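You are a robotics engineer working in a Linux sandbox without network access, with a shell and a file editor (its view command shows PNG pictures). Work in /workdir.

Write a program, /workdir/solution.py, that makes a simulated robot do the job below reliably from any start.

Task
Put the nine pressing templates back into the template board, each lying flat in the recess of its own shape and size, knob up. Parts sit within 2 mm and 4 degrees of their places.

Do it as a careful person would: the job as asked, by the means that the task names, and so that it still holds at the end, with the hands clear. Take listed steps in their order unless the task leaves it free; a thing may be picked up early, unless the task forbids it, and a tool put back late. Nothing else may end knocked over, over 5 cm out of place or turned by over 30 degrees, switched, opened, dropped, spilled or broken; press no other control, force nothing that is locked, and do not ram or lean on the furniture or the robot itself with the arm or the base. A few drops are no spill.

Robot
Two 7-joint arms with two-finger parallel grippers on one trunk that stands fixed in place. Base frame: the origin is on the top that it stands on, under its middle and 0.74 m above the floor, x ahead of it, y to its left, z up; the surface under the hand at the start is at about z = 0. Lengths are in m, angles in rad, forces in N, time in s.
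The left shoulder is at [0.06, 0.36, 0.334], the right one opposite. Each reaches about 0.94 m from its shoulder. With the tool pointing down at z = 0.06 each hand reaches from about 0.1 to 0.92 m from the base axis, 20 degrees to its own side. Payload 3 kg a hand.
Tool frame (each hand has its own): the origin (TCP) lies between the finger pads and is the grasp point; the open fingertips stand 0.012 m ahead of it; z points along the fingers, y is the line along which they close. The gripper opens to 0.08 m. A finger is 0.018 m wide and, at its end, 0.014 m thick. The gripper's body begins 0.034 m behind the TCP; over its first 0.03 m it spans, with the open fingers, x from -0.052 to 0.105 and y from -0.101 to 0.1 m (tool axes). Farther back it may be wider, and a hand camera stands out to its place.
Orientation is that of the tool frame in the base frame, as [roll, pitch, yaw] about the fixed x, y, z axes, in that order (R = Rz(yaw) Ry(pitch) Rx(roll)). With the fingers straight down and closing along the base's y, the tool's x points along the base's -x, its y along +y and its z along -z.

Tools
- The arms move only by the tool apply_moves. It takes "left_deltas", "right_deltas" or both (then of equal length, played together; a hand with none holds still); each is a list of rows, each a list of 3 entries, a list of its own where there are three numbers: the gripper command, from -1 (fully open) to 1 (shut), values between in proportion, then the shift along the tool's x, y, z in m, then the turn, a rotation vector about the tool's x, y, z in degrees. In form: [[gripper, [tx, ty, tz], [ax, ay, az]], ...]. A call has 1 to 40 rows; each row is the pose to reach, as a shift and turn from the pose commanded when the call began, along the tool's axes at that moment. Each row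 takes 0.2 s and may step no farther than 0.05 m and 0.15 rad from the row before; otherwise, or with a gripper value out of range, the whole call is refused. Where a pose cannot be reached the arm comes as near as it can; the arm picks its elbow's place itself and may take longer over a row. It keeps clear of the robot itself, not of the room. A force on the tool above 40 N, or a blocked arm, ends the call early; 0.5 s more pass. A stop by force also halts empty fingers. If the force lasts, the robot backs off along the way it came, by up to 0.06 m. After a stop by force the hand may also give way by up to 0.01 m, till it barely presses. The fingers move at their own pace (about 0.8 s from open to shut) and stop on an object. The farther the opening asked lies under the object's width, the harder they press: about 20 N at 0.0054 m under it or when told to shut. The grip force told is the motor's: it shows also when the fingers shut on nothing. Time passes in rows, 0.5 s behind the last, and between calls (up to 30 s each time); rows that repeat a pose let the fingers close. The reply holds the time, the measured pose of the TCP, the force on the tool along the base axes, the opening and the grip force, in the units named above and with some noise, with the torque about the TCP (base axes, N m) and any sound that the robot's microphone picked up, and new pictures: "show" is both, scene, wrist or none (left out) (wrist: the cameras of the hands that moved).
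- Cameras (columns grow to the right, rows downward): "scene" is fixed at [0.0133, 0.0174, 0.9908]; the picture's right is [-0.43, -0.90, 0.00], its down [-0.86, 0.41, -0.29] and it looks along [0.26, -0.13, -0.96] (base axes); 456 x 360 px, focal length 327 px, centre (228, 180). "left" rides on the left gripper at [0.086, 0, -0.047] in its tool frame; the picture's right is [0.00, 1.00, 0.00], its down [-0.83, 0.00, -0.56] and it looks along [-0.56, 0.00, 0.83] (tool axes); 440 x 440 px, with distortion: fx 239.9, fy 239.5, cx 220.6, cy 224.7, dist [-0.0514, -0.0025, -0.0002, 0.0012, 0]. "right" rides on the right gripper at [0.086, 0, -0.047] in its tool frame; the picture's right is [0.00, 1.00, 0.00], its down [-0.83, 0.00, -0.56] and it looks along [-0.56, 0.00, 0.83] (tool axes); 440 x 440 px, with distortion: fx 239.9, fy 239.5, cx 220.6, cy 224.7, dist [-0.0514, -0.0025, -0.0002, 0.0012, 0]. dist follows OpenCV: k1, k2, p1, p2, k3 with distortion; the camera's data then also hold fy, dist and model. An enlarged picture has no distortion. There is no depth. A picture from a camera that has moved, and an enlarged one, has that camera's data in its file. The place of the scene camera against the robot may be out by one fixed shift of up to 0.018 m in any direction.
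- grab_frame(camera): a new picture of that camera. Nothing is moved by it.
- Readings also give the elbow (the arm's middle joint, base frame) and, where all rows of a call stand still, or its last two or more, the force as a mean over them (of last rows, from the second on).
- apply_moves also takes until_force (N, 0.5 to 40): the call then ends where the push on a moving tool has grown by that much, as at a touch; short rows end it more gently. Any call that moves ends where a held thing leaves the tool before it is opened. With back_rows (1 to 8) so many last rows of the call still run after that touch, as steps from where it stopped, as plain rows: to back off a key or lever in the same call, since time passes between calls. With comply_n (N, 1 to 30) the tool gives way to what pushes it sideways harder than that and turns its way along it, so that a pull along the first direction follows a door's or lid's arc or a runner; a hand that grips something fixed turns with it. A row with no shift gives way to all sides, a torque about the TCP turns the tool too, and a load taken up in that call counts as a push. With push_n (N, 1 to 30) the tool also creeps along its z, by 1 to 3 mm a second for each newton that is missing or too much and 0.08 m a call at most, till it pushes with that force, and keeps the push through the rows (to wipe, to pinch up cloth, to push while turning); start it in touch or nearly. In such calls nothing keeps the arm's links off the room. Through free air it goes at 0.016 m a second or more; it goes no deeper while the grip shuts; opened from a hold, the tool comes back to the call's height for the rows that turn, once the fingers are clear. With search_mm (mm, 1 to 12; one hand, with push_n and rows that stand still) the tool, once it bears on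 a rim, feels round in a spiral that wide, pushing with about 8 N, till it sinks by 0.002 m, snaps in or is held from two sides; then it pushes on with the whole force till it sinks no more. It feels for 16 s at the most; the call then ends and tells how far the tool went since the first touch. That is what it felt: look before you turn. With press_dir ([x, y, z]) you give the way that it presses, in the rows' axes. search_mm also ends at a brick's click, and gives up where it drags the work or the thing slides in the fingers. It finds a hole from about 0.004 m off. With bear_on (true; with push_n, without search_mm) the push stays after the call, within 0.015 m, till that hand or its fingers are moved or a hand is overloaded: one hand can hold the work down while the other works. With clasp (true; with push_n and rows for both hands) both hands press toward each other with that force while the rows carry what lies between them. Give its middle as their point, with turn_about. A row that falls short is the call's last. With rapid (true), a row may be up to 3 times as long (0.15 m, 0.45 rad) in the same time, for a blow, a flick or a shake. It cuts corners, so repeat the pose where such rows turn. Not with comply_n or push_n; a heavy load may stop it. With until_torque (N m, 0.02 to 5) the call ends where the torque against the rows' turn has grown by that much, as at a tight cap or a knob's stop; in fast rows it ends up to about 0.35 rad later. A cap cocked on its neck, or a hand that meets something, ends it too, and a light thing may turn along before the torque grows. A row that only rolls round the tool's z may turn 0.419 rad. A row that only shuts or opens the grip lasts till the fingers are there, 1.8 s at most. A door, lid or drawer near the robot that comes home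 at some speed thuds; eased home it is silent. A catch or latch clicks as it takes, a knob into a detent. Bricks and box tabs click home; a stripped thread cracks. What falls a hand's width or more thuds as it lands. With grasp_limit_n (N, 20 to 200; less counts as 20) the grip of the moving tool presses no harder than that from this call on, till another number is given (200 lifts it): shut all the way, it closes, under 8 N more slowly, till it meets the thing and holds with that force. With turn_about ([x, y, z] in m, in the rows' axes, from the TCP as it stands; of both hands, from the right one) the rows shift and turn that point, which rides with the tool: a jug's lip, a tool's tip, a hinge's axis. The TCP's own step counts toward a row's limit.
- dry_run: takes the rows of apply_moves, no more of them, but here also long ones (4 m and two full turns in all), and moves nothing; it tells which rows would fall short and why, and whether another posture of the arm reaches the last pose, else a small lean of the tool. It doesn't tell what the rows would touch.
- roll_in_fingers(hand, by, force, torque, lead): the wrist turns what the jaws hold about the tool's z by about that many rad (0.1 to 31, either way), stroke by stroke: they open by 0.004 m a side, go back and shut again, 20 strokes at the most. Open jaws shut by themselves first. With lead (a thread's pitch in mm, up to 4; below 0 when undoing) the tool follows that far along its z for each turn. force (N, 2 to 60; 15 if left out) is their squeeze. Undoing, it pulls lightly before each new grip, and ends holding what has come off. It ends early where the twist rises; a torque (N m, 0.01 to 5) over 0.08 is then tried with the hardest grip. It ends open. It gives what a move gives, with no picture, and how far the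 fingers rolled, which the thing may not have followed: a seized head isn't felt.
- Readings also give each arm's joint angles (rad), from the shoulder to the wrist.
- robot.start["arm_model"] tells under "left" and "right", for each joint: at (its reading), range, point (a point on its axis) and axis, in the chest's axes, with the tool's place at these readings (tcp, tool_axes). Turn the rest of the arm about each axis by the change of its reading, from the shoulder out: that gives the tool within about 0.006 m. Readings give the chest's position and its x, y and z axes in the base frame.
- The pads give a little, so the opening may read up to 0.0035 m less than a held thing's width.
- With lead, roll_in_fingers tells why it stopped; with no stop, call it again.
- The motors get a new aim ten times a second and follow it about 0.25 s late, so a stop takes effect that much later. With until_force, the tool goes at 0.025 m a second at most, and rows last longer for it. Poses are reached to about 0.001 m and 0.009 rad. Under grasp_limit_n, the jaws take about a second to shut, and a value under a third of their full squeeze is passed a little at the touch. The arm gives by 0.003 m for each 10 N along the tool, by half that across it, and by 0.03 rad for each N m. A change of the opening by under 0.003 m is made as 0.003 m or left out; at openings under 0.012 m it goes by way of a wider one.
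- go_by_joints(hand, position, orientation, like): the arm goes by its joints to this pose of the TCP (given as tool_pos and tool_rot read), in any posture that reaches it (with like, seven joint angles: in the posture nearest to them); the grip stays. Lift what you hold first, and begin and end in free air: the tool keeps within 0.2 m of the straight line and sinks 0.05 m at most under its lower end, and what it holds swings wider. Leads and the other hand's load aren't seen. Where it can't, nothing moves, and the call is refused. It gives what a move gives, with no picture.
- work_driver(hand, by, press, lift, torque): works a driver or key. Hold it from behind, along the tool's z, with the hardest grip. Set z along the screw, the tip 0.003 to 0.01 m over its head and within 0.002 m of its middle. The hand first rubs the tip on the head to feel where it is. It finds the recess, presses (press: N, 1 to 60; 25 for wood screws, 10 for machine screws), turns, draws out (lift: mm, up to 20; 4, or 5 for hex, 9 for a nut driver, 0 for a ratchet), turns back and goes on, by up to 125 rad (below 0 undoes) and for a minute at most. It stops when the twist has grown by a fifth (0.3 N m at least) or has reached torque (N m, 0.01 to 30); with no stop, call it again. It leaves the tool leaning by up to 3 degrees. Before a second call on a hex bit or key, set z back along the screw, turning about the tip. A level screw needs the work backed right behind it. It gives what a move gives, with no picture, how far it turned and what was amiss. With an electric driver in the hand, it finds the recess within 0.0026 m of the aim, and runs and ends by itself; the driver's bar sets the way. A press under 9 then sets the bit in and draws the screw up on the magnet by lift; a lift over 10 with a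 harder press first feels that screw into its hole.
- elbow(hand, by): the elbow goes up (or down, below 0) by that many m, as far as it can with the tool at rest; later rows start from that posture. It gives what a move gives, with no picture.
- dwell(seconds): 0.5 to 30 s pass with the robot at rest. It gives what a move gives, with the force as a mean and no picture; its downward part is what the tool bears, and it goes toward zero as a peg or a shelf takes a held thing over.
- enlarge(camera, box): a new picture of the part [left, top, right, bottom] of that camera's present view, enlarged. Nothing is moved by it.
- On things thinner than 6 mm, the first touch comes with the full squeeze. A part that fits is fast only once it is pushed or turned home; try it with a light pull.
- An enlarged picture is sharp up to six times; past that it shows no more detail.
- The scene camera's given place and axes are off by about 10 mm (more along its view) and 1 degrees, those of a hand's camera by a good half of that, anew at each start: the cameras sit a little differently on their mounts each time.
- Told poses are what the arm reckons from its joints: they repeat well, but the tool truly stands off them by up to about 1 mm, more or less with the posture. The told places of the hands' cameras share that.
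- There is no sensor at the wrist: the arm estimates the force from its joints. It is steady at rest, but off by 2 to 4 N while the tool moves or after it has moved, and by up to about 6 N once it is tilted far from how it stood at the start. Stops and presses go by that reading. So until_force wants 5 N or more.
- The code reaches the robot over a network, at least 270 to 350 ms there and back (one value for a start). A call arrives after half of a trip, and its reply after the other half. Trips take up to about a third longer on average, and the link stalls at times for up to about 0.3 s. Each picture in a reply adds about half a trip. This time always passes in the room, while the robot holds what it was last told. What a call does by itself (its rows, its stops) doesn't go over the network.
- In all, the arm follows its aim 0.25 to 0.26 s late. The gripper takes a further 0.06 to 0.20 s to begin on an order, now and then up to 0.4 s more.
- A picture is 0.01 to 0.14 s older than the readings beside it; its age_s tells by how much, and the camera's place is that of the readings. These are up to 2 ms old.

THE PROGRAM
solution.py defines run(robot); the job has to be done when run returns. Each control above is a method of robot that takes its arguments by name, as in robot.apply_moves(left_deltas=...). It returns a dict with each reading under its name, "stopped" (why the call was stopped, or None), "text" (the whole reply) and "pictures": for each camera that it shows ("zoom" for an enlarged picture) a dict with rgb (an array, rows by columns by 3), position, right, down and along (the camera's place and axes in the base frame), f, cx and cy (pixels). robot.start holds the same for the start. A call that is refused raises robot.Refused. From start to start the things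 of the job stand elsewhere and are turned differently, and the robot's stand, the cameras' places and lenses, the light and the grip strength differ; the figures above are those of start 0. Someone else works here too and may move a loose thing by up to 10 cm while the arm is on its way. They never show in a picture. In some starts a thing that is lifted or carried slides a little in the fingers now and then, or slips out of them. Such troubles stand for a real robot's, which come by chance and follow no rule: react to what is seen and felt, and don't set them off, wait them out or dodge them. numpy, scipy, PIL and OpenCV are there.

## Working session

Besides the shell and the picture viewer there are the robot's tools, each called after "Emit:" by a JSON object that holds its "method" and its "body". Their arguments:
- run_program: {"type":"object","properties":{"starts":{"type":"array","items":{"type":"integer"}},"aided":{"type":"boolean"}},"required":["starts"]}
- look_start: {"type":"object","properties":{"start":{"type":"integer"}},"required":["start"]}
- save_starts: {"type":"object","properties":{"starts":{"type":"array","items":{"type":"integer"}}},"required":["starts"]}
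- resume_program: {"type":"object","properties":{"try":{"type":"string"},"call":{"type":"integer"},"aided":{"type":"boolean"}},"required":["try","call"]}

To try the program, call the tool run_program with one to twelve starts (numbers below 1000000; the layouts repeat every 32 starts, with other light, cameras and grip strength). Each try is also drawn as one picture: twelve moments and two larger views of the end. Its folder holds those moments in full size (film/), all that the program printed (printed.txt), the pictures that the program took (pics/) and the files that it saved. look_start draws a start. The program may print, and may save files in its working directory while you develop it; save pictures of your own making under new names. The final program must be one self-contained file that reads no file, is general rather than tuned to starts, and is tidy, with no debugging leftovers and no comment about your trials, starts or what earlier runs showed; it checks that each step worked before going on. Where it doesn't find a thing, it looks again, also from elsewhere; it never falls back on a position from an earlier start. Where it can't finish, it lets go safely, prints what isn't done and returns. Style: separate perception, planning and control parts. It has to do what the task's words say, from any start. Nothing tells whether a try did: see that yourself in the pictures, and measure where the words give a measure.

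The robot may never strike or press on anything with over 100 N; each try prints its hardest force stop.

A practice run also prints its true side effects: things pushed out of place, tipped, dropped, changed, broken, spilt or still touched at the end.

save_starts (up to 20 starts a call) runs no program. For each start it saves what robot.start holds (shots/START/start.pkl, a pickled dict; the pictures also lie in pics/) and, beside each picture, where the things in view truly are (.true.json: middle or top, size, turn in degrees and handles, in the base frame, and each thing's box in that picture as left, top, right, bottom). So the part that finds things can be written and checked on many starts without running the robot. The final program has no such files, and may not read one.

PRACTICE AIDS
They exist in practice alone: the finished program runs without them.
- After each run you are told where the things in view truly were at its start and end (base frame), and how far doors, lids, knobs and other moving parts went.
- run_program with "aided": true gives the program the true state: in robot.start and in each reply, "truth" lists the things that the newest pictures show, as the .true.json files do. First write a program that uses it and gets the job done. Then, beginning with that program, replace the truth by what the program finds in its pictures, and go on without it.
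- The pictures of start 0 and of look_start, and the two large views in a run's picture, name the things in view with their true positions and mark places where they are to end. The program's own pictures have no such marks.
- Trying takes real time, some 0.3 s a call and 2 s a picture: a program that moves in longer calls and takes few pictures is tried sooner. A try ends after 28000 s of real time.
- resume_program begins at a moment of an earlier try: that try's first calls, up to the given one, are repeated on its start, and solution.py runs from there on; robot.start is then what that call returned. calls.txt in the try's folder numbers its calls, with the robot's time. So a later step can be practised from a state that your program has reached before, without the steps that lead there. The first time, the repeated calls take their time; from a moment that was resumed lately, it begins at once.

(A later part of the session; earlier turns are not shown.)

```bash
cd /workdir; cat parts/40_planning.py
```

```text
# ---------------------------------------------------------------------------
# Planning: the arms' kinematics and bulk
# ---------------------------------------------------------------------------

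SHOULDERS = {"right": np.array([0.06, -0.36, 0.334]), "left": np.array([0.06, 0.36, 0.334])}
JOINT_SIGNS = {"right": np.ones(7), "left": np.array([-1.0, 1, -1, 1, -1, 1, -1])}
JOINT_LOW = np.array([-2.862, -1.727, -2.862, 0.5, -2.862, -0.575, -3.647])
JOINT_HIGH = np.array([2.862, 1.727, 2.862, 3.036, 2.862, 3.124, 2.076])
JOINT_MARGIN = 0.04
UPPER_ARM = np.array([0.0825, 0.0, 0.316])
FOREARM = np.array([-0.0825, 0.0, 0.384])
WRIST_TO_TCP = np.array([-0.088, 0.0, 0.207])

# Spheres (x, y, z, radius) about the shoulder, the elbow, the wrist and the TCP.
UPPER_ARM_SPHERES = np.array([(0, 0, 0.11, 0.062), (0, 0, 0.19, 0.062), (0.04, 0, 0.27, 0.062)])
ELBOW_SPHERES = np.array([(0, 0.05, 0, 0.06), (0, -0.05, 0, 0.06), (-0.07, 0, 0.08, 0.062),
                          (-0.0825, 0, 0.16, 0.06)])
WRIST_SPHERES = np.array([(0, side * y, z, r) for side in (-1, 1) for y, z, r in
                          ((0.045, -0.15, 0.05), (0.06, -0.08, 0.045), (0.05, 0, 0.055))])
HAND_SPHERES = np.array(
    [(0, 0, -0.25, 0.045), (0, 0, -0.19, 0.047), (0, 0, -0.13, 0.047), (0, 0, -0.066, 0.032),
     (0.055, 0, -0.082, 0.018), (0.086, 0, -0.058, 0.022)]
    + [(x, side * y, z, r) for side in (-1, 1) for x, y, z, r in
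       ((0.045, 0.045, -0.13, 0.028), (0, 0.035, -0.066, 0.032), (0, 0.07, -0.066, 0.032),
        (0, 0.085, -0.052, 0.019), (-0.04, 0.01, -0.051, 0.013), (-0.04, 0.01, -0.068, 0.013),
        (0.099, 0.012, -0.04, 0.0085), (0, 0.034, -0.02, 0.016), (0, 0.026, 0.002, 0.010))])
NO_SPHERES = np.zeros((0, 4))
WRIST_START = len(UPPER_ARM_SPHERES) + len(ELBOW_SPHERES)
HAND_START = WRIST_START + len(WRIST_SPHERES)

# The robot keeps its arms this far from each other and from their feet.
BODY_MARGIN = 0.03
# Upright cylinders (x, y, radius, top, margin): the foot of the camera's post and those of the arms.
COLUMNS = np.array([(0, 0, 0.048, 0.1, 0)]
                   + [(x, y, r, top, BODY_MARGIN) for y in (-0.36, 0.36) for x, r, top in
                      ((0.06, 0.062, 0.38), (0.057, 0.077, 0.09), (0.0, 0.1, 0.07))])
# The post's bracket (middle, half size), and the pole that leans back from it.
BRACKET = np.array([(-0.02, 0.0, 0.102), (0.091, 0.023, 0.005)])
POLE_LEAN, POLE_RADIUS = 0.29, 0.018


def arm_frames(hand, joints):
    """The rotations after each joint, and the places of shoulder, elbow, wrist and TCP."""
    angles = np.asarray(joints) * JOINT_SIGNS[hand]
    turns = [rot_z(angles[..., 0])]
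    for k in range(1, 7):
        turns.append(turns[-1] @ (rot_y if k % 2 else rot_z)(angles[..., k]))
    elbow = SHOULDERS[hand] + turns[2] @ UPPER_ARM
    wrist = elbow + turns[3] @ FOREARM
    tcp = wrist + turns[5] @ WRIST_TO_TCP
    return turns, (np.broadcast_to(SHOULDERS[hand], tcp.shape), elbow, wrist, tcp)


def tool_pose(hand, joints):
    turns, places = arm_frames(hand, joints)
    return make_pose(turns[6], places[3])


def arm_spheres(hand, joints, load=NO_SPHERES):
    """Centres and radii of the spheres of an arm and of what its hand carries."""
    turns, places = arm_frames(hand, joints)
    links = (UPPER_ARM_SPHERES, ELBOW_SPHERES, WRIST_SPHERES, np.r_[HAND_SPHERES, load])
    centres = [place[..., None, :] + spheres[:, :3] @ np.swapaxes(turns[k], -1, -2)
               for k, place, spheres in zip((2, 3, 4, 6), places, links)]
    return np.concatenate(centres, -2), np.concatenate(links)[:, 3]


def shoulder_spheres(hand, joints):
    """Centres of the two ends of the shoulder's housing, whose radius is that of the upper arm."""
    turns, places = arm_frames(hand, joints)
    return places[0][..., None, :] + np.array([[-0.065], [0.065]]) * turns[0][..., None, :, 1]


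def within_limits(joints):
    return ((joints > JOINT_LOW + JOINT_MARGIN) & (joints < JOINT_HIGH - JOINT_MARGIN)).all(-1)


def postures(hand, pose):
    """Joint angles that put the tool at a pose, for a sweep of the last joint."""
    q7 = np.arange(JOINT_LOW[6], JOINT_HIGH[6], 0.025) * JOINT_SIGNS[hand][6]
    flange = pose[:3, :3] @ rot_z(-q7)
    reach = pose[:3, 3] - flange @ WRIST_TO_TCP - SHOULDERS[hand]
    upper, fore = np.linalg.norm(UPPER_ARM), np.linalg.norm(FOREARM)
    with np.errstate(invalid="ignore", divide="ignore"):
        q4 = (np.arccos(((reach ** 2).sum(1) - upper ** 2 - fore ** 2) / (2 * upper * fore))
              + np.arctan2(UPPER_ARM[0], UPPER_ARM[2]) - np.arctan2(FOREARM[0], FOREARM[2]))
        in_forearm = rot_y(-q4) @ UPPER_ARM + FOREARM
        in_flange = np.einsum("nji,nj->ni", flange, reach)
        twist = np.arcsin(-in_flange[:, 1] / in_forearm[:, 0])
    found = []
    for q5 in (twist, np.pi - twist):
        q6 = (np.arctan2(in_forearm[:, 0] * np.cos(q5), in_forearm[:, 2])
              - np.arctan2(in_flange[:, 0], in_flange[:, 2]))
        arm = flange @ rot_y(-q6) @ rot_z(-q5) @ rot_y(-q4)
        for sign in (1, -1):
            found.append(np.c_[np.arctan2(sign * arm[:, 1, 2], sign * arm[:, 0, 2]),
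                               sign * np.arccos(np.clip(arm[:, 2, 2], -1, 1)),
                               np.arctan2(sign * arm[:, 2, 1], -sign * arm[:, 2, 0]),
                               q4, q5, q6, q7])
    middle = (JOINT_LOW + JOINT_HIGH) / 2
    joints = wrapped(np.concatenate(found) * JOINT_SIGNS[hand] - middle) + middle
    return joints[within_limits(joints)]


def dexterity(hand, joints):
    """The least singular value of the arm's Jacobian: zero where the tool loses a way to move."""
    turns, (shoulder, elbow, wrist, tcp) = arm_frames(hand, joints)
    axes = np.stack([turn[..., 1 if k % 2 else 2] for k, turn in enumerate(turns)], -2)
    levers = tcp[..., None, :] - np.stack([shoulder] * 3 + [elbow, wrist, wrist, tcp], -2)
    jacobian = np.concatenate([np.cross(axes, levers), 0.3 * axes], -1)
    return np.linalg.svd(jacobian, compute_uv=False)[..., -1]


def cramping(joints):
    """From 0 to 1, how far the forearm is twisted while the elbow is folded up."""
    return ramp(np.abs(joints[..., 4]), 0.5, 0.9) * ramp(joints[..., 3], 2.72, 2.86)


def is_flipped(joints):
    """Whether the forearm is twisted so far that the wrist bends the other way."""
    return np.abs(joints[..., 4]) > np.pi / 2


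def awkwardness(joints):
    """A cost for postures that are twisted, cramped or close to a joint's limit."""
    margins = np.minimum(joints - JOINT_LOW, JOINT_HIGH - joints)
    return (((1 - ramp(margins, 0.0, 0.3)) ** 2).sum(-1) * 1.2 + 4.0 * cramping(joints)
            + joints ** 2 @ (0.1, 0.02, 0.25, 0.0, 0.25, 0.0, 0.0))


def stand_gaps(points):
    """Distances from points to the nearest fixed part of the robot."""
    x, y, z = np.moveaxis(points, -1, 0)
    across = np.hypot(x[..., None] - COLUMNS[:, 0], y[..., None] - COLUMNS[:, 1]) - COLUMNS[:, 2]
    above = z[..., None] - COLUMNS[:, 3]
    columns = np.where(above > 0, np.hypot(np.maximum(across, 0), above), across) - COLUMNS[:, 4]
    bracket = np.linalg.norm(np.maximum(np.abs(points - BRACKET[0]) - BRACKET[1], 0), axis=-1)
    pole = np.hypot(x + POLE_LEAN * np.maximum(z - BRACKET[0, 2], 0), y) - POLE_RADIUS
    return np.minimum.reduce([columns.min(-1), bracket, pole])


def load_spheres(template, grip):
    """Spheres in the tool frame that hold a template with the pose `grip` in that frame."""
    rim = np.r_[template.outline, (template.outline + np.roll(template.outline, 1, 0)) / 2]
    return at_height(moved(grip, at_height(rim * 0.9, 0.004)), 0.008)


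# ---------------------------------------------------------------------------
# Planning: clearances and routes
# ---------------------------------------------------------------------------

# Gaps to: things measured by stereo; the table, the board and the knobs; the robot itself.
LEAST_GAPS = np.array([0.005, 0.002, 0.003])
TRAVEL_GAPS = np.array([0.03, 0.045, 0.025])
EASY_GAPS = np.array([0.05, 0.008, 0.035])
FAIR_DEXTERITY = 0.025


def other_hand(hand):
    return HANDS[1 - HANDS.index(hand)]


class Room:
    """What an arm has to keep clear of."""

    def __init__(self):
        self.joints = {}          # hand -> its arm's joint angles
        self.resting = {}         # hand -> its arm's joint angles while the other arm moves
        self.board = None
        self.knobs = np.zeros((0, 3))
        self.balked = []          # (hand, joint angles) that the robot couldn't work from
        self.limit = np.inf       # the x beyond which there may be a wall
        self.wariness = 0.0       # a further gap to things, for an arm that has met one
        self.measured, self.suspected, self.field = None, None, None
        self.set_heights(np.zeros(ROOM_GRID.shape), ~near_shoulders(ROOM_GRID) * UNSEEN_HEIGHT)

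    def set_heights(self, measured, suspected):
        self.measured, self.suspected = measured, suspected
        solid = np.maximum(measured, suspected)[..., None] > np.arange(0.0, 0.55, ROOM_GRID.cell)
        self.field = (ndimage.distance_transform_edt(~solid) - 0.5) * ROOM_GRID.cell

    def clear_round(self, point):
        """Strike off what was mismeasured or only suspected where a template turns out to lie."""
        distances = np.linalg.norm(ROOM_GRID.points() - point[:2], axis=-1)
        mistaken = (distances < 0.035) & (self.measured > 0) & (self.measured < point[2] + 0.05)
        unfounded = (distances < 0.14) & self.suspected[distances < 0.05].any()
        if mistaken.any() or unfounded.any():
            self.set_heights(self.measured * ~mistaken, self.suspected * ~unfounded)

    def over_board(self, points, margin=0.0):
        local = moved(inverse(self.board), points)
        return (np.abs(local[..., :2]) < BOARD_OUTLINE.max(0) + margin).all(-1)

    def may_hold(self, point):
        """Whether a template can be at a point, which rules out those printed on things."""
        height = ndimage.map_coordinates(self.measured, ROOM_GRID.index([point]).T, order=1)[0]
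        return (height < point[2] + 0.06 and point[0] < self.limit and stand_gaps(point) > -0.04
                and not (self.over_board(point) and point[2] < BOARD_HEIGHT / 2))

    def distance_to_things(self, points):
        index = np.concatenate([ROOM_GRID.index(points), points[..., 2:] / ROOM_GRID.cell], -1)
        mapped = ndimage.map_coordinates(self.field, np.moveaxis(index, -1, 0), order=1,
                                         mode="nearest")
        return np.minimum(mapped, self.limit - points[..., 0])

    def distance_to_work(self, points):
        distances = points[..., 2]
        if self.board is not None:
            beyond = moved(inverse(self.board), points)
            beyond[..., :2] = np.abs(beyond[..., :2]) - BOARD_OUTLINE.max(0)
            distances = np.minimum(distances, np.linalg.norm(np.maximum(beyond, 0), axis=-1))
        if len(self.knobs):
            to_knobs = cdist(points.reshape(-1, 3), self.knobs).min(1) - 1.3 * KNOB_RADIUS
            distances = np.minimum(distances, to_knobs.reshape(distances.shape))
        return distances

    def distance_to_other_arm(self, hand, points):
        other = other_hand(hand)
        centres, radii = arm_spheres(other, self.resting[other])
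        centres = np.r_[centres, shoulder_spheres(other, self.resting[other])]
        radii = np.r_[radii, radii[0], radii[0]]
        return (cdist(points.reshape(-1, 3), centres) - radii).min(1).reshape(points.shape[:-1])

    def hand_gaps(self, pose):
        """The three gaps of a hand alone."""
        centres = moved(pose, HAND_SPHERES[:, :3])
        distances = (self.distance_to_things(centres), self.distance_to_work(centres),
                     stand_gaps(centres))
        return (distances - HAND_SPHERES[:, 3]).min(1)

    def gaps(self, hand, joints, load=NO_SPHERES):
        """The three gaps for each of many postures."""
        centres, radii = arm_spheres(hand, joints, load)
        robot = self.distance_to_other_arm(hand, centres) - BODY_MARGIN - 0.003
        own = np.concatenate([shoulder_spheres(hand, joints), centres[:, :2]], 1)
        outer = centres[:, WRIST_START:]
        to_own = np.linalg.norm(outer[:, :, None] - own[:, None], axis=-1).min(2) - radii[0]
        to_own[:, :HAND_START - WRIST_START] += 0.04   # the joints' limits keep the forearm off
        robot[:, WRIST_START:] = np.minimum.reduce([robot[:, WRIST_START:], to_own,
                                                    stand_gaps(outer)])
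        robot[:, 2:WRIST_START] = np.minimum(robot[:, 2:WRIST_START],
                                             stand_gaps(centres[:, 2:WRIST_START]))
        distances = (self.distance_to_things(centres), self.distance_to_work(centres), robot)
        return (distances - radii).min(2).T

    def costs(self, hand, joints, load=NO_SPHERES):
        """How bad it is to stand in each of many postures; infinite where there is no room."""
        gaps = self.gaps(hand, joints, load)
        costs = awkwardness(joints) + (1 - ramp(gaps, 0.0, EASY_GAPS)) ** 2 @ (4.0, 1.0, 3.0)
        costs += 2.0 * (1 - ramp(dexterity(hand, joints), 0.0, FAIR_DEXTERITY))
        for balked_hand, balked in self.balked:
            if balked_hand == hand:
                costs += 4.0 * np.exp(-((joints - balked) ** 2).sum(1) / 0.25)
        return np.where((gaps > LEAST_GAPS).all(1), costs, np.inf)


@dataclass
class Stance:
    """A posture from which a hand does something, and what it costs."""
    cost: float
    joints: np.ndarray = None


def cheapest(joints, costs):
    if not len(costs) or np.isinf(costs.min()):
        return Stance(np.inf)
    return Stance(costs.min(), joints[costs.argmin()])


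def likely_postures(room, hand, pose):
    """A thinned set of the less awkward postures for a pose."""
    if (room.hand_gaps(pose) < LEAST_GAPS).any():
        return np.zeros((0, 7))
    joints = postures(hand, pose)
    joints = joints[np.argsort(awkwardness(joints))]
    chosen = []
    for kind in (joints[~is_flipped(joints)], joints[is_flipped(joints)]):
        ranks = np.unique((np.linspace(0, 1, 26) ** 2 * (len(kind) - 1)).astype(int))
        chosen.append(kind[ranks] if len(kind) else kind)
    return np.concatenate(chosen)


def stance_at(room, hand, pose):
    """The best posture for a pose, with some regard to the way there."""
    joints = likely_postures(room, hand, pose)
    if not len(joints):
        return Stance(np.inf)
    way = np.abs(joints - room.joints[hand]).max(1)
    return cheapest(joints, room.costs(hand, joints) + 0.2 * way)


def drawn_back(pose, height):
    """A tool's pose after it has backed off along its fingers until it is so much higher."""
    return pose @ make_pose(None, (0.0, 0.0, height / min(pose[2, 2], -0.5)))


def stances_above(room, hand, pose):
    """With the wrist not flipped and flipped: the best posture HOVER above a pose from which the
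    tool can go straight to it."""
    low = likely_postures(room, hand, pose)
    high = postures(hand, drawn_back(pose, HOVER)) if len(low) else low
    if not len(high):
        return [Stance(np.inf)] * 2
    apart = cdist(low, high, "chebyshev")
    high = high[(apart + 0.3 * awkwardness(high)).argmin(1)]
    change = np.abs(high - low).max(1)
    costs = (0.6, 0.4) @ room.costs(hand, np.r_[low, high]).reshape(2, -1) + change ** 2
    return [cheapest(high, np.where((change < 0.9) & (is_flipped(high) == flipped), costs, np.inf))
            for flipped in (False, True)]


def stance_above(room, hand, pose, flipped):
    """The best of those postures, with a preference for one way of the wrist."""
    stances = stances_above(room, hand, pose)
    liked, other = stances[int(flipped)], stances[1 - int(flipped)]
    return liked if liked.cost <= other.cost + FLIP_COST else other


def plan_route(room, hand, goal, load, refused):
    """Postures that lead to a goal with a clear, straight way in joint space between each two.
    `refused` holds the (from, to) that the robot wouldn't do; the more of them there are, the
    farther the route keeps from singular postures, if it can."""
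    for caution in range(min(len(refused), 3), -1, -1):
        route = search_route(room, hand, goal, load, refused, FAIR_DEXTERITY * caution / 3)
        if route:
            return route
    return None


def search_route(room, hand, goal, load, refused, least_dexterity):
    ends = np.array([room.joints[hand], goal])
    end_places = arm_frames(hand, ends)[1][3]
    wanted = np.r_[TRAVEL_GAPS + (room.wariness, 0.0, 0.0), least_dexterity]

    def margins(joints):
        return np.c_[room.gaps(hand, joints, load), dexterity(hand, joints)]

    at_ends = margins(ends)
    at_ends -= 0.15 * np.abs(at_ends) + 0.001

    def clear(joints):
        turns, places = arm_frames(hand, joints)
        away = cdist(places[3], end_places) + 0.05 * cdist(joints, ends, "chebyshev")
        needed = (at_ends + 0.12 * np.maximum(away[:, :, None] - 0.05, 0)).min(1)
        return ((margins(joints) >= np.minimum(needed, wanted)).all(1) & (turns[6][:, 2, 2] < -0.3)
                & (cramping(joints) <= max(cramping(ends).max(), 0.3)))

    def is_open(start, end):
        halts = [start] + stops(start, end)
        if any(np.abs(np.subtract(move, other)).max() < 0.25
               for move in zip(halts, halts[1:]) for other in refused):
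            return False
        return clear(np.linspace(start, end, 3 + int(np.abs(end - start).max() / 0.03))).all()

    nodes = ends
    random = np.random.default_rng([len(room.balked), len(refused)])
    for spread in (0.0, 0.1, 0.3, 0.6, 1.0):
        if spread:
            extra = route_samples(hand, ends, spread, random)
            nodes = np.r_[nodes, extra[clear(extra)]]
        path = lazy_shortest_path(cdist(nodes, nodes) + 0.5, lambda a, b: is_open(nodes[a], nodes[b]))
        if path:
            return [stop for a, b in zip(path, path[1:]) for stop in stops(nodes[a], nodes[b])]
    return None


def route_samples(hand, ends, spread, random):
    """Postures near the straight way between two: raised, untwisted, and scattered."""
    samples = []
    for joints in ends:
        reach = tool_pose(hand, joints)[:2, 3] - SHOULDERS[hand][:2]
        facing = JOINT_SIGNS[hand][0] * math.atan2(reach[1], reach[0])
        for twist in (0.0, joints[4]):
            bend = 0.75 * math.cos(twist) ** 3 if math.cos(twist) > 0 else 0.45 * math.cos(twist)
            samples.append(np.array([facing, 0.2 - spread, 0.0, 2.3, twist, bend, joints[6]]))
            samples.append(np.array([facing, 0.35, 0.0, 2.5 - spread, twist, 0.45, joints[6]]))
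    for joints in np.linspace(*ends, 7):
        for height in np.array([0.4, 1.0]) * spread ** 0.5 * 0.35:
            higher = postures(hand, raised(tool_pose(hand, joints), height))
            samples += list(higher[np.argsort(np.linalg.norm(higher - joints, axis=1))[:1]])
    seeds = np.r_[ends, np.reshape(samples, (-1, 7))]
    scattered = seeds[random.integers(len(seeds), size=40)] + random.normal(0, spread, (40, 7))
    samples = np.r_[seeds[2:], scattered]
    return samples[within_limits(samples)]


def lazy_shortest_path(lengths, is_open, checks=250):
    """The shortest path from node 0 to node 1, testing only the edges that it would use."""
    tested = set()
    while len(tested) < checks:
        distances, before = dijkstra(lengths, indices=0, return_predecessors=True)
        if np.isinf(distances[1]):
            break
        path = [1]
        while path[0] != 0:
            path.insert(0, before[path[0]])
        for a, b in zip(path, path[1:]):
            if (a, b) not in tested:
                tested.add((a, b))
                if not is_open(a, b):
                    lengths[a, b] = lengths[b, a] = np.inf
                    break
        else:
            return path
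    return None


def stops(start, end):
    """A straight way in joint space, cut into pieces over which the tool swings little."""
    pieces = math.ceil((np.abs(end - start) / (1.1, 0.9, 1.1, 1.1, 1.6, 1.4, 2.8)).max() + 1e-9)
    return list(np.linspace(start, end, pieces + 1)[1:])


# ---------------------------------------------------------------------------
# Planning: viewpoints, grasps and transfers
# ---------------------------------------------------------------------------

HOVER = 0.065
GRASP_HEIGHT = 0.0215
FINGERS_DOWN = np.diag([-1.0, 1.0, -1.0])
GRASP_YAWS = np.arange(36) * 2 * np.pi / 36
# Ways to take a knob: (lean about the closing line, offsets along the tool's x and z, cost).
GRASP_STYLES = ((0.0, 0.0, 0.0, 0.0), (0.25, 0.0, 0.0, 0.8), (-0.2, 0.0, 0.0, 1.2))
# Ways that do for getting a template out of a corner, but not for putting it into its recess.
CORNER_STYLES = ((0.5, -0.002, 0.0, 2.0), (0.85, 0.0, -0.003, 2.0), (-0.36, 0.004, -0.002, 2.5),
                 (1.0, 0.002, -0.005, 3.0), (-0.48, 0.005, -0.005, 4.0))
HAND_COSTS = {"right": 0.0, "left": 1.0}
REGRASP_COST = 2.0
FLIP_COST = 3.0   # flipping the wrist swings a load high and wide


def camera_pose(position, target, roll):
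    """A camera at a position that looks at a target, rolled about its line of sight."""
    along = np.subtract(target, position) / np.linalg.norm(np.subtract(target, position))
    down = rot_z(roll)[:, 0]
    right = np.cross(down, along) / np.linalg.norm(np.cross(down, along))
    return make_pose(np.c_[right, np.cross(along, right), along], position)


def viewing_stance(room, hand, target, offset, rolls=GRASP_YAWS[::2]):
    """The best posture in which a hand's camera looks at a target from about a given offset."""
    outward = np.r_[target[:2] - SHOULDERS[hand][:2], 0.0]
    outward /= np.linalg.norm(outward)
    best = Stance(np.inf)
    for shift, rise in ((0, 0), (-0.07, 0), (0.07, 0), (0, 0.08), (-0.15, 0.04), (0.14, 0.08),
                        (-0.26, 0.08), (-0.4, 0.12)):
        detour = 12 * math.hypot(shift, rise)
        if detour < best.cost:
            position = target + offset + shift * outward + (0.0, 0.0, rise)
            for roll in rolls:
                pose = camera_pose(position, target, roll) @ inverse(HAND_CAMERA)
                stance = stance_at(room, hand, pose)
                if stance.cost + detour < best.cost:
                    best = Stance(stance.cost + detour, stance.joints)
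    return best


def parking_stance(room, hand):
    """A posture high up and turned outward, out of the other arm's way."""
    turn = rot_z(math.copysign(0.55, SHOULDERS[hand][1]))
    return stance_at(room, hand, make_pose(turn @ FINGERS_DOWN,
                                           SHOULDERS[hand] + turn @ (0.38, 0.0, 0.11)))


def grasp_pose(yaw, style):
    """The tool's pose in a template's frame."""
    lean, across, along, _ = style
    return (make_pose(rot_z(yaw) @ FINGERS_DOWN @ rot_y(lean), (0.0, 0.0, GRASP_HEIGHT))
            @ make_pose(None, (across, 0.0, along)))


def grasp_costs(room, hand, pose, style):
    """Entry [wrist flipped, grasp yaw]: the cost of taking or leaving a template at a pose."""
    costs = [[stance.cost for stance in stances_above(room, hand, pose @ grasp_pose(yaw, style))]
             for yaw in GRASP_YAWS]
    return np.transpose(costs) + (style[-1] + HAND_COSTS[hand]) / 2


def on_arrival(costs):
    """Grasp costs for a hand that comes with its wrist one way and may have to flip it."""
    return np.minimum(costs, costs[::-1] + FLIP_COST)


@dataclass
class Transfer:
    """How to take a template, and where to leave it: at `spot` on the table, else in its seat."""
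    cost: float
    hand: str = None
    grasp: np.ndarray = None
    flipped: bool = False
    spot: np.ndarray = None


def plan_transfer(room, pose, seat, spots):
    """The best way to bring a template to its seat, or to a spot from which that is easier."""
    best, picks = Transfer(np.inf), []
    for style, hand in itertools.product(GRASP_STYLES + CORNER_STYLES, HANDS):
        if style[-1] + HAND_COSTS[hand] >= best.cost:
            continue
        pick = grasp_costs(room, hand, pose, style)
        if np.isfinite(pick).any():
            picks.append((hand, style, pick))
        if np.isfinite(pick).any() and style in GRASP_STYLES:
            total = pick + on_arrival(grasp_costs(room, hand, seat, style))
            flipped, yaw = np.unravel_index(total.argmin(), total.shape)
            if total.min() < best.cost:
                best = Transfer(total.min(), hand, grasp_pose(GRASP_YAWS[yaw], style), flipped)
    picks.sort(key=lambda option: option[2].min())
    if picks and picks[0][2].min() + REGRASP_COST + 1.0 < best.cost:
        best = min(best, plan_regrasp(room, picks[:2], seat, spots), key=lambda way: way.cost)
    return best


def plan_regrasp(room, picks, seat, spots):
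    """The best first step of a transfer in two, by way of one of the spots."""
    def by_turn(first, second):
        """Entry [turn, wrist, yaw]: one grasp at two places, the second turned by whole steps."""
        second = on_arrival(second)
        return np.array([first + np.roll(second, -turn, 1) for turn in range(len(GRASP_YAWS))])

    upright = GRASP_STYLES[0]
    places = {hand: grasp_costs(room, hand, seat, upright) for hand in HANDS}
    finisher = min(HANDS, key=lambda hand: places[hand].min())
    best = Transfer(np.inf)
    for spot in spots:
        again = grasp_costs(room, finisher, spot, upright)
        rest = by_turn(places[finisher], again).min((1, 2), keepdims=True)
        for hand, style, pick in picks:
            if rest.min() + pick.min() + REGRASP_COST < best.cost:
                same = hand == finisher and style == upright
                leave = again if same else grasp_costs(room, hand, spot, style)
                total = by_turn(pick, leave) + rest + REGRASP_COST
                turn, flipped, yaw = np.unravel_index(total.argmin(), total.shape)
                if total.min() < best.cost:
                    best = Transfer(total.min(), hand, grasp_pose(GRASP_YAWS[yaw], style), flipped,
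                                    spot @ make_pose(rot_z(GRASP_YAWS[turn])))
    return best


# ---------------------------------------------------------------------------
# Planning: rolling a toppled template back onto its underside
# ---------------------------------------------------------------------------

TOPPLED = 1.0            # the tilt from which a template counts as toppled
ASTRIDE_OPENING = 0.026  # lets the knob pass between the fingers
# How far the fingertips reach below the plate's upper edge, and what that costs.
STROKE_DEPTHS = ((0.010, 0.0), (0.005, 2.0))


@dataclass
class Stroke:
    """Poses of the tool that push a plate's upper edge up and over."""
    cost: float
    hand: str = None
    stance: Stance = None
    opening: float = None
    poses: list = None


def rolling_path(template, pose, heading, depth):
    """The opening for the fingers, and the way of their tips' leading edge as they roll a
    template along a heading: from just behind the plate to beyond where it stands."""
    rim = border_samples(template.outline, 0.002)[0]
    body = np.r_[at_height(rim, 0.0), at_height(rim, PLATE_THICKNESS), KNOB_POINTS]
    frame = make_pose(rot_z(heading), moved(pose, (0.0, 0.0, KNOB_TOP / 2)))
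    along, across, up = moved(inverse(frame) @ pose, body).T
    opening = ASTRIDE_OPENING
    if up[np.abs(across) > opening / 2 + 0.002].max(initial=-np.inf) < up.max() - 0.01:
        opening = 0.0
    met = (np.abs(np.abs(across) - opening / 2 - 0.007) < 0.007) & (body[:, 2] <= PLATE_THICKNESS)
    section, path = along + 1j * up, []
    for _ in np.arange(0.8, tilt_of(pose), 0.05):
        tip = section[met].imag.max() - depth
        path.append((section[met & (section.imag > tip)].real.min() + 0.002, 0.0, tip))
        pivot = section[section.imag.argmin()]
        section = pivot + (section - pivot) * np.exp(-0.05j)
        section += 1j * (up.min() - section.imag.min())
    path = np.maximum.accumulate(path)[np.linspace(0, len(path) - 1, 7).astype(int)]
    return opening, moved(frame, np.r_[path[:1] - (0.007, 0, 0), path, path[-1:] + (0.008, 0, 0)])


def stroke_poses(path, heading, rotation, depth):
    """Poses of the tool, turned in a given way, whose fingertips lead along a path."""
    ends = box_corners((-0.009, 0.009), (0.0,), (FINGERTIP, FINGERTIP - depth)) @ rotation.T
    way = rot_z(heading)[:, 0]
    offset = way * (ends @ way).max() + (0.0, 0.0, ends[:, 2].min())
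    return [make_pose(rotation, point - offset) for point in path]


def plan_stroke(room, template, pose):
    """The best stroke: away from the knob's side if there is room, else one that shifts it."""
    away, options = -pose[:2, 2], []
    for turn, (depth, depth_cost), (lean, *_, lean_cost), side, hand in itertools.product(
            np.arange(-7, 9) * np.pi / 8, STROKE_DEPTHS, GRASP_STYLES + CORNER_STYLES[:3],
            (0.0, np.pi), HANDS):
        cost = 5 * np.linalg.norm(away) * abs(turn) + depth_cost + lean_cost + HAND_COSTS[hand]
        options.append((cost, math.atan2(away[1], away[0]) + turn, depth, lean, side, hand))
    best = Stroke(np.inf)
    for cost, heading, depth, lean, side, hand in sorted(options):
        if cost >= best.cost:
            break
        opening, path = rolling_path(template, pose, heading, depth)
        poses = stroke_poses(path, heading, rot_z(heading + side) @ FINGERS_DOWN @ rot_y(lean), depth)
        if all((room.hand_gaps(step) > LEAST_GAPS).all() for step in poses):
            for stance, end in zip(*(stances_above(room, hand, poses[k]) for k in (0, -1))):
                if cost + (stance.cost + end.cost) / 2 < best.cost:
                    best = Stroke(cost + (stance.cost + end.cost) / 2, hand, stance, opening, poses)
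    return best
```

```bash
cd /workdir; cat parts/20_perception.py
```

```text
# ---------------------------------------------------------------------------
# Perception: pictures and colours
# ---------------------------------------------------------------------------

TINT_AXES = np.array([[1, -1, 0], [1, 1, -2], [1, 1, 1]]).T / np.array([2 ** 0.5, 6 ** 0.5, 3])


def tints(rgb):
    """Two log-colour components, which shade leaves alone, and the log-lightness."""
    return np.log(rgb + 8.0) @ TINT_AXES


def find_grey(rgb_pictures):
    """The tint that grey things have in a camera."""
    colours = np.concatenate([tints(rgb[::3, ::3].reshape(-1, 3)) for rgb in rgb_pictures])
    colours = colours[(colours[:, 2] > 4.2) & (colours[:, 2] < 5.4), :2]
    grey = np.array([0.015, 0.045])
    for radius in (0.15, 0.10, 0.06, 0.04):
        near = colours[np.linalg.norm(colours - grey, axis=1) < radius]
        if len(near) > 20:
            grey = np.median(near, 0)
    return np.r_[grey, 0.0]


def ramp(values, low, high):
    return np.clip((values - low) / (high - low), 0.0, 1.0)


def disc(radius):
    return cv2.getStructuringElement(cv2.MORPH_ELLIPSE, (2 * radius + 1,) * 2)


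def hue_likeness(colours, tint, spread):
    """How far colours share a tint's hue and have at least a good part of its strength."""
    strength = np.linalg.norm(tint)
    along = colours[..., :2] @ tint / strength
    across = colours[..., :2] @ np.array([-tint[1], tint[0]]) / strength
    width = spread * (0.3 + np.abs(along))
    return np.exp(-0.5 * (across / width) ** 2) * ramp(along / strength, 0.35, 0.7)


def black_likeness(colours, lightness):
    """How far colours are neutral and no lighter than the given log-lightness."""
    neutral = 1 - ramp(np.linalg.norm(colours[..., :2], axis=-1), 0.10, 0.22)
    return neutral * (1 - ramp(colours[..., 2] - lightness, 0.12, 0.40))


@dataclass
class Grid:
    """A patch of the table as an array: rows run along x, columns along y."""
    corner: np.ndarray
    cell: float
    shape: tuple

    @classmethod
    def around(cls, centre, reach, cell):
        reach = np.broadcast_to(reach, 2)
        return cls(np.asarray(centre[:2]) - reach, cell, tuple(int(2 * r / cell) + 1 for r in reach))

    def points(self):
        return np.moveaxis(np.indices(self.shape), 0, -1) * self.cell + self.corner

    def place(self, index):
        return self.corner + np.asarray(index) * self.cell

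    def index(self, points):
        return (np.asarray(points)[..., :2] - self.corner) / self.cell


class View:
    """A picture without distortion, its camera's pose, and what the hand hides in it."""

    def __init__(self, picture, tool=None, opening=None):
        self.rgb = cv2.GaussianBlur(np.asarray(picture["rgb"], np.float32), (0, 0), 0.6)
        axes = np.c_[picture["right"], picture["down"], picture["along"]]
        self.told_pose = make_pose(Rotation.from_matrix(axes).as_matrix(), picture["position"])
        self.pose = self.told_pose
        self.focal = float(picture["f"])
        self.centre = np.array([picture["cx"], picture["cy"]]) - 0.5
        self.size = np.array(self.rgb.shape[1::-1])
        self.grey = np.zeros(3)
        self.hidden = np.zeros(self.rgb.shape[:2], np.uint8)
        self.tool, self.opening = tool, opening

    @property
    def position(self):
        return self.pose[:3, 3]

    def local(self, points):
        return (np.asarray(points, float) - self.position) @ self.pose[:3, :3]

    def project(self, points):
        local = self.local(points)
        return local[..., :2] / np.maximum(local[..., 2:], 1e-3) * self.focal + self.centre

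    def rays(self, pixels):
        flat = (pixels - self.centre) / self.focal
        return np.concatenate([flat, np.ones_like(flat[..., :1])], -1) @ self.pose[:3, :3].T

    def pixels_per_metre(self, point):
        return self.focal / max(self.local(point)[2], 0.02)

    def silhouette(self, solids, margin):
        """Mask of convex solids, grown by a margin in metres."""
        mask = np.zeros_like(self.hidden)
        for points in solids:
            if self.local(points)[:, 2].min() < 0.003:
                continue
            hull = cv2.convexHull(np.round(self.project(points)).astype(np.int32))
            cv2.fillConvexPoly(mask, hull, 1)
            width = 2 * margin * self.pixels_per_metre(points.mean(0))
            cv2.polylines(mask, [hull], True, 1, int(np.clip(width, 1, 200)))
        return mask

    def shows(self, pixels, covered=None):
        """Which pixels lie in the picture and are not hidden."""
        hidden = self.hidden if covered is None else self.hidden | covered
        inside = ((pixels >= 3) & (pixels < self.size - 4)).all(-1)
        index = np.where(inside[..., None], pixels + 0.5, 0).astype(int)
        return inside & (hidden[index[..., 1], index[..., 0]] == 0)

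    def sample(self, pixels):
        """Colours at a two-dimensional array of pixels."""
        return cv2.remap(self.rgb, np.clip(pixels, -9, 9999).astype(np.float32), None,
                         cv2.INTER_LINEAR, borderMode=cv2.BORDER_REPLICATE)

    def colours(self, rgb):
        return tints(rgb) - self.grey

    def median_colour(self, points, covered=None):
        pixels = self.project(points)
        pixels = pixels[self.shows(pixels, covered)]
        if len(pixels) < 4:
            return None
        return np.median(self.colours(self.sample(pixels[None])[0]), 0)

    def from_above(self, grid, z):
        """The colours of a level plane on a grid, and where the picture shows it."""
        points = np.dstack([grid.points(), np.full(grid.shape, z)])
        pixels = self.project(points)
        return self.colours(self.sample(pixels)), self.shows(pixels)


# ---------------------------------------------------------------------------
# Perception: fitting a shape to its edges
# ---------------------------------------------------------------------------

@dataclass
class Fit:
    pose: np.ndarray
    support: float            # share of the visible outline that has an edge where it should
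    count: int                # number of such edge points
    information: np.ndarray   # inverse covariance of a step from the pose

    def spread(self):
        """Standard deviations of the pose's shift and turn along its own axes."""
        return np.sqrt(np.diag(np.linalg.inv(self.information)))


def best_fit(fits):
    return max(filter(None, fits), key=lambda fit: fit.support, default=None)


class TemplateModel:
    """The outline of a plate, as the border of its colour."""

    def __init__(self, template, sunk=False):
        self.template, self.sunk = template, sunk
        self.darkening = sunk and not template.is_black
        self.points, self.normals = border_samples(template.outline, 0.0015)
        self.inner = at_height(np.r_[self.points - 0.002 * self.normals,
                                     self.points - 0.004 * self.normals], PLATE_THICKNESS)

    def outline(self, view, pose):
        """Points of the outline, their normals, and the inner edge of the side seen there."""
        eye = moved(inverse(pose), view.position)
        side_seen = (((eye[:2] - self.points) * self.normals).sum(1) > 0) & (not self.sunk)
        return (at_height(self.points, ~side_seen * PLATE_THICKNESS), self.normals,
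                at_height(self.points, PLATE_THICKNESS))

    def covered(self, view, pose):
        return view.silhouette([moved(pose, KNOB_POINTS)], 0.0015)

    def colour(self, view, pose):
        """The colour inside the outline, if it is this template's."""
        colour = view.median_colour(moved(pose, self.inner), self.covered(view, pose))
        if colour is None:
            return None
        if self.template.is_black:
            return colour if np.linalg.norm(colour[:2]) < 0.15 else None
        return colour if hue_likeness(colour, self.template.tint, 0.14) > 0.3 else None

    def likeness(self, view, pose):
        colour = self.colour(view, pose)
        if self.template.is_black:
            lightness = 4.2 if colour is None else colour[2]
            return lambda colours: black_likeness(colours, lightness)
        if colour is None:
            return lambda colours: hue_likeness(colours, self.template.tint, 0.12)
        return lambda colours: hue_likeness(colours, colour[:2], 0.06)


class BoardModel:
    """The board's outline and its empty recesses, as the border of the wood."""
    darkening = False

    def __init__(self, filled=(), loose=()):
        """`loose` holds (template, pose) of those that may hide a part of the board."""
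        self.loose = [moved(pose, points) for template, pose in loose
                      for points in (template.plate_corners(), KNOB_POINTS)]
        self.rim, self.rim_normals = border_samples(BOARD_OUTLINE, 0.005)
        self.filled = list(filled)
        self.walls, self.wall_normals = np.zeros((0, 2)), np.zeros((0, 2))
        for template in TEMPLATES:
            if template not in self.filled:
                points, normals = border_samples(template.outline + template.seat[:2, 3], 0.0025)
                self.walls = np.r_[self.walls, points]
                self.wall_normals = np.r_[self.wall_normals, normals]

    def outline(self, view, pose):
        eye = moved(inverse(pose), view.position)
        side_seen = ((eye[:2] - self.rim) * self.rim_normals).sum(1) > 0
        slope = ((eye[:2] - self.walls) * self.wall_normals).sum(1) / eye[2]
        level = RECESS_WALL[np.argmin(RECESS_WALL[:, 0] + slope[:, None] * RECESS_WALL[:, 1], 1)]
        walls = at_height(self.walls + level[:, :1] * self.wall_normals, -level[:, 1])
        points = np.r_[at_height(self.rim, side_seen * -BOARD_HEIGHT), walls]
        return points, np.r_[self.rim_normals, -self.wall_normals], points

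    def covered(self, view, pose):
        knobs = [moved(pose @ template.seat, KNOB_POINTS) for template in self.filled]
        return view.silhouette(knobs + self.loose, 0.002)

    def likeness(self, view, pose):
        return lambda colours: hue_likeness(colours, WOOD_TINT, 0.13)


def find_edges(view, outer, inner, normals, reach, likeness, darkening):
    """Along each normal, the offset in pixels at which a colour ends (nan where it doesn't).
    A side face of any colour may lie between the `inner` pixels and the `outer` ones.
    With `darkening` the colour ends at a dark gap, whatever hue that has."""
    offsets = np.arange(-reach - 3.0, reach + 3.01, 0.5)
    along = normals[:, None, ::-1] * (1, -1)

    def profile(pixels):
        lines = pixels[:, None] + offsets[:, None] * normals[:, None]
        rgb = sum(view.sample(lines + k * along) for k in (-1.2, 0.0, 1.2)) / 3
        return rgb, likeness(view.colours(rgb)), rgb[:, 7:-3] - rgb[:, 3:-7]

    (rgb, outside, outer_step), (_, inside, inner_step) = profile(outer), profile(inner)
    outer_change, inner_change = np.linalg.norm((outer_step, inner_step), axis=-1)
    change = outer_change + inner_change
    border = inside[:, :-10] - outside[:, 10:]
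    if darkening:
        border = inside[:, :-10] * ((outer_step * rgb[:, :-10] ** 2).sum(-1) < 0)
    peak = (change[:, 1:-1] >= change[:, :-2]) & (change[:, 1:-1] >= change[:, 2:])
    usable = peak & (border[:, 1:-1] > 0.3) & (change[:, 1:-1] > 9.0)
    strength = np.log1p(outer_change / 3) + 0.7 * np.log1p(inner_change / 3)
    nearness = 1 - 0.3 * (offsets[6:-6] / max(reach, 1.0)) ** 2
    score = usable * (np.sqrt(np.abs(border)) * strength)[:, 1:-1] * nearness
    best = score.argmax(1) + 1
    rows = np.arange(len(best))
    before, top, after = (change[rows, best + k] for k in (-1, 0, 1))
    fine = np.clip(0.5 * (after - before) / np.maximum(2 * top - before - after, 1e-6), -1, 1)
    return np.where(score.max(1) > 0, offsets[best + 5] + 0.5 * fine, np.nan)


def measure_outline(model, view, pose, reach):
    """Visible outline points of a model, their picture normals and the edges found for them."""
    points, normals, inner = model.outline(view, pose)
    pixels, inner = view.project(moved(pose, points)), view.project(moved(pose, inner))
    covered = model.covered(view, pose)
    shown = view.shows(pixels, covered) & view.shows(inner, covered)
    if not shown.any():
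        return np.zeros((0, 3)), np.zeros((0, 2)), np.zeros((0, 2))
    points, normals, pixels = points[shown], at_height(normals[shown], 0.0), pixels[shown]
    outward = view.project(moved(pose, points + 1e-4 * normals)) - pixels
    along = view.project(moved(pose, points + 1e-4 * np.cross(normals, (0, 0, 1)))) - pixels
    across = along[:, ::-1] * (1, -1) / np.linalg.norm(along, axis=1, keepdims=True)
    across *= np.sign((across * outward).sum(1, keepdims=True))
    scale = np.median([view.pixels_per_metre(p) for p in moved(pose, points[::8])])
    offsets = find_edges(view, pixels, inner[shown], across, round(np.clip(reach * scale, 2, 60)),
                         model.likeness(view, pose), model.darkening)
    return points, across, pixels + offsets[:, None] * across


def edge_errors(view, pose, points, across, edges):
    """Distances in pixels from outline points to their edges, and their change with the pose."""
    local = view.local(moved(pose, points))
    errors = ((edges - view.project(moved(pose, points))) * across).sum(1)
    pull = np.c_[across, -(across * local[:, :2]).sum(1) / local[:, 2]] * view.focal / local[:, 2:]
    pull = pull @ view.pose[:3, :3].T @ pose[:3, :3]
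    return errors, np.c_[pull, np.cross(points, pull)]


EDGE_NOISE = 1.5   # pixels; generous, since neighbouring edge points err together


def stiffness_of(leeway, frame):
    """The inverse covariance of a step whose parts in another frame have the given spreads."""
    turn, shift = frame[:3, :3], frame[:3, 3]
    into_frame = np.block([[turn, np.cross(shift, turn.T).T], [np.zeros((3, 3)), turn]])
    return into_frame.T @ np.diag(1 / np.square(leeway)) @ into_frame


def fit_pose(model, views, guess, leeway, reaches, frame=np.eye(4)):
    """Fit a model to its edges. `leeway` is how far each part of the guess may be off: shift and
    turn in axes in which the model has the pose `frame`. `reaches` tells how far to search for
    the edges in successive rounds."""
    stiffness = stiffness_of(leeway, frame)
    pose, information, hits, total = guess, stiffness, 0, 0
    for reach in reaches:
        outlines = [measure_outline(model, view, pose, reach) for view in views]
        total = sum(len(points) for points, _, _ in outlines)
        for _ in range(5):
            information, hits = stiffness.copy(), 0
            pull = -stiffness @ to_step(inverse(guess) @ pose)
            for view, (points, across, edges) in zip(views, outlines):
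                found = ~np.isnan(edges[:, 0])
                errors, slopes = edge_errors(view, pose, points[found], across[found], edges[found])
                scale = view.pixels_per_metre(pose[:3, 3])
                weights = (1 + (errors / max(0.8, 0.3 * reach * scale)) ** 2) ** -2 / EDGE_NOISE ** 2
                information += slopes.T @ (slopes * weights[:, None])
                pull += slopes.T @ (errors * weights)
                hits += int((np.abs(errors) < max(1.0, 0.0005 * scale)).sum())
            pose = pose @ from_step(np.linalg.solve(information, pull))
    return Fit(pose, hits / max(total, 1), hits, information)


FLAT = np.array([0.03, 0.03, 0.001, 0.002, 0.002, 0.5])
LYING = np.array([0.03, 0.03, 0.003, 0.02, 0.02, 0.5])
NUDGED = np.array([0.01, 0.01, 0.002, 0.004, 0.004, 0.05])
FREE = np.array([0.03, 0.03, 0.03, 0.3, 0.3, 0.5])
WIDE_SEARCH = (0.008, 0.005, 0.003, 0.0015, 0.0008, 0.0008)
CLOSE_SEARCH = (0.003, 0.0015, 0.0008, 0.0008)


# ---------------------------------------------------------------------------
# Perception: finding the board and the templates
# ---------------------------------------------------------------------------

def turned_patterns(paint, radius, cell, count):
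    """A pattern drawn at `count` yaws. `paint(canvas, to_pixels)` draws it."""
    half = int(radius / cell) + 1
    for yaw in np.arange(count) * 2 * np.pi / count:
        def to_pixels(polygon, turn=rot_z(yaw)[:2, :2]):
            return np.round((polygon @ turn.T / cell + half)[:, ::-1] * 16).astype(np.int32)
        canvas = np.zeros((2 * half + 1, 2 * half + 1), np.float32)
        paint(canvas, to_pixels)
        yield yaw, canvas / np.abs(canvas).sum()


def best_matches(evidence, patterns):
    """For each cell the best score among the patterns centred there, and that pattern's yaw."""
    scores = np.full(evidence.shape, -1.0, np.float32)
    yaws = np.zeros(evidence.shape)
    for yaw, pattern in patterns:
        score = cv2.filter2D(evidence.astype(np.float32), -1, pattern,
                             borderType=cv2.BORDER_CONSTANT)
        yaws[score > scores] = yaw
        scores = np.maximum(scores, score)
    return scores, yaws


def paint_board(canvas, to_pixels):
    cv2.fillConvexPoly(canvas, to_pixels(BOARD_OUTLINE * 1.13), -1.0, shift=4)
    cv2.fillConvexPoly(canvas, to_pixels(BOARD_OUTLINE), 1.0, shift=4)
    for template in TEMPLATES:
        cv2.fillConvexPoly(canvas, to_pixels(template.outline + template.seat[:2, 3]), -2.0, shift=4)


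def search_board(model, view, grid):
    """Find the board anywhere on a grid; all six parts of its pose are fitted."""
    colours, shown = view.from_above(grid, BOARD_HEIGHT)
    evidence = (2 * hue_likeness(colours, WOOD_TINT, 0.15) - 1) * shown
    scores, yaws = best_matches(evidence, turned_patterns(paint_board, 0.205, grid.cell, 90))
    index = np.unravel_index(scores.argmax(), scores.shape)
    guess = flat_pose(*grid.place(index), BOARD_HEIGHT, yaws[index])
    fit = fit_pose(model, [view], guess, (0.03, 0.03, 0.02, 0.03, 0.03, 0.2),
                   (0.012,) + WIDE_SEARCH)
    return fit if scores[index] > 0.1 and fit.support > 0.45 and fit.count > 60 else None


def plate_evidence(template, colours, cell):
    """How much each cell of a view from above looks like this template's plate."""
    if not template.is_black:
        return hue_likeness(colours, template.tint, 0.12)
    size = int(0.05 / cell) | 1
    lightness = cv2.GaussianBlur(colours[..., 2].astype(np.float32), (0, 0), 1.0)
    ground = ndimage.grey_closing(ndimage.grey_opening(lightness, size // 2), size)
    return black_likeness(colours, ground - 0.65)


def has_knob(model, view, pose):
    """Whether a pale knob is seen on a plate of the template's colour."""
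    plate = model.colour(view, pose)
    top, neck = (view.median_colour(moved(pose, at_height(circle(0.003), z)))
                 for z in (KNOB_TOP, KNOB_TOP - KNOB_RADIUS))
    if plate is None or top is None or neck is None or np.linalg.norm(top[:2]) > 0.2:
        return False
    if model.template.is_black:
        return top[2] > plate[2] + 0.45 and neck[2] > plate[2] + 0.15
    return top[2] > plate[2] - 0.15


def nearest_views(views, point, count):
    """The views that show a point and its surroundings largest."""
    around = point + at_height(circle(0.03, 6), 0.0)
    showing = [view for view in views if view.shows(view.project(around)).sum() >= 4]
    return sorted(showing, key=lambda view: np.linalg.norm(view.position - point) / view.focal)[:count]


def is_template(model, views, fit):
    """Whether a fit has the outline, the colour and the knob of its template."""
    return (fit.support > 0.55 and fit.count > 25
            and any(has_knob(model, view, fit.pose) for view in views))


def search_template(template, views, grid, z):
    """Fits of a template lying about flat at about height z anywhere on a grid."""
    likeness, shown = 0.0, 0
    for view in views:
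        colours, in_view = view.from_above(grid, z + PLATE_THICKNESS)
        likeness, shown = likeness + plate_evidence(template, colours, grid.cell) * in_view, shown + in_view
    likeness, shown = likeness / np.maximum(shown, 1), shown > 0
    size = int(0.04 / grid.cell)
    density = cv2.blur(likeness, (size, size))
    peaks = np.argwhere((density > 0.15) & (density == ndimage.maximum_filter(density, size)))

    def paint(canvas, to_pixels):
        outline = to_pixels(template.outline)
        cv2.polylines(canvas, [outline], True, -1.0, size // 2, shift=4)
        cv2.fillConvexPoly(canvas, outline, 1.5, shift=4)
        cv2.fillConvexPoly(canvas, to_pixels(circle(0.01)), 0.0, shift=4)

    patterns = list(turned_patterns(paint, 0.054, grid.cell, 60))
    evidence, half, guesses = (2 * likeness - 1) * shown, int(0.07 / grid.cell), []
    for peak in sorted(peaks, key=lambda peak: -density[tuple(peak)])[:30]:
        low = np.maximum(peak - half, 0)
        patch = evidence[low[0]:peak[0] + half + 1, low[1]:peak[1] + half + 1]
        for first in range(0, len(patterns), 10):
            scores, yaws = best_matches(patch, patterns[first:first + 10])
            index = np.unravel_index(scores.argmax(), scores.shape)
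            guesses.append((scores[index], flat_pose(*grid.place(low + index), z, yaws[index])))

    model, fits, tried = TemplateModel(template), [], []
    for score, guess in sorted(guesses, key=lambda option: -option[0]):
        near = nearest_views(views, guess[:3, 3], 2)
        if (score > 0.3 and len(tried) < 12 and any(model.colour(view, guess) is not None for view in near)
                and not any(is_near(guess, other, 0.006, 0.25) for other in tried)):
            tried.append(guess)
            fit = fit_pose(model, near, guess, LYING, WIDE_SEARCH[1:])
            if is_template(model, near, fit):
                fits.append(fit)
    return fits


def refit_template(template, views, guess):
    """The pose of a loose template near a guess: level, unless it is seen not to be."""
    model = TemplateModel(template)
    fit = fit_pose(model, views, guess, FREE, WIDE_SEARCH)
    level = levelled(fit.pose, fit.pose[2, 3])
    flat = fit_pose(model, views, level, FLAT + (0, 0, 0.01, 0, 0, 0), CLOSE_SEARCH)
    if tilt_of(fit.pose) < 0.04 or flat.support > fit.support - 0.03:
        fit = flat
    return fit if is_template(model, views, fit) else None


# How far a held template may be off, in the tool's axes: the pads keep it centred and square.
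STEADY_GRIP = np.array([0.0008, 0.0007, 0.0012, 0.01, 0.015, 0.03])
SLIPPED_GRIP = np.array([0.003, 0.001, 0.004, 0.025, 0.2, 0.4])


def fit_grip(template, view, grip):
    """The fit of a held template whose pose in the tool frame was last `grip`."""
    model, guess = TemplateModel(template), view.tool @ grip
    steady = fit_pose(model, [view], guess, STEADY_GRIP, CLOSE_SEARCH, grip)
    if steady.support > 0.95:
        return steady
    slips = [(0, 0, drop, 0, pitch, turn) for drop, pitch, turn in
             ((0, 0, 0), (0.004, 0, 0), (0, -0.2, 0), (0, 0.2, 0), (0, 0, -0.3), (0, 0, 0.3))]
    slipped = max((fit_pose(model, [view], view.tool @ from_step(slip) @ grip, SLIPPED_GRIP,
                            WIDE_SEARCH, grip) for slip in np.array(slips)),
                  key=lambda fit: fit.count * fit.support)
    return slipped if slipped.support > steady.support + 0.08 else steady


SEAT_PLAY = np.array([0.001, 0.001, 0.0007, 0.005, 0.005, 0.02])
SEAT_LEEWAY = np.array([0.003, 0.003, 0.003, 0.06, 0.06, 0.1])


def fit_seated(template, views, board):
    """The fit of a template that lies in its recess, if it is seen there."""
    seat, model = board @ template.seat, TemplateModel(template, sunk=True)
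    fit = fit_pose(model, views, seat, SEAT_PLAY, CLOSE_SEARCH[1:])
    return fit if is_template(model, views, fit) and is_near(fit.pose, seat, 0.002, 0.04) else None


def is_seated(template, view, board):
    """Whether a close picture shows a template lying level in its recess."""
    fit = fit_seated(template, [view], board)
    if fit is None or fit.support < (0.6 if template.is_black else 0.8):
        return False
    free = fit_pose(TemplateModel(template, sunk=True), [view], fit.pose, SEAT_LEEWAY,
                    CLOSE_SEARCH[1:])
    heights = moved(inverse(board) @ free.pose, at_height(template.outline, 0.0))[:, 2]
    return np.ptp(heights) < (0.0028 if template.is_black else 0.0018)
```

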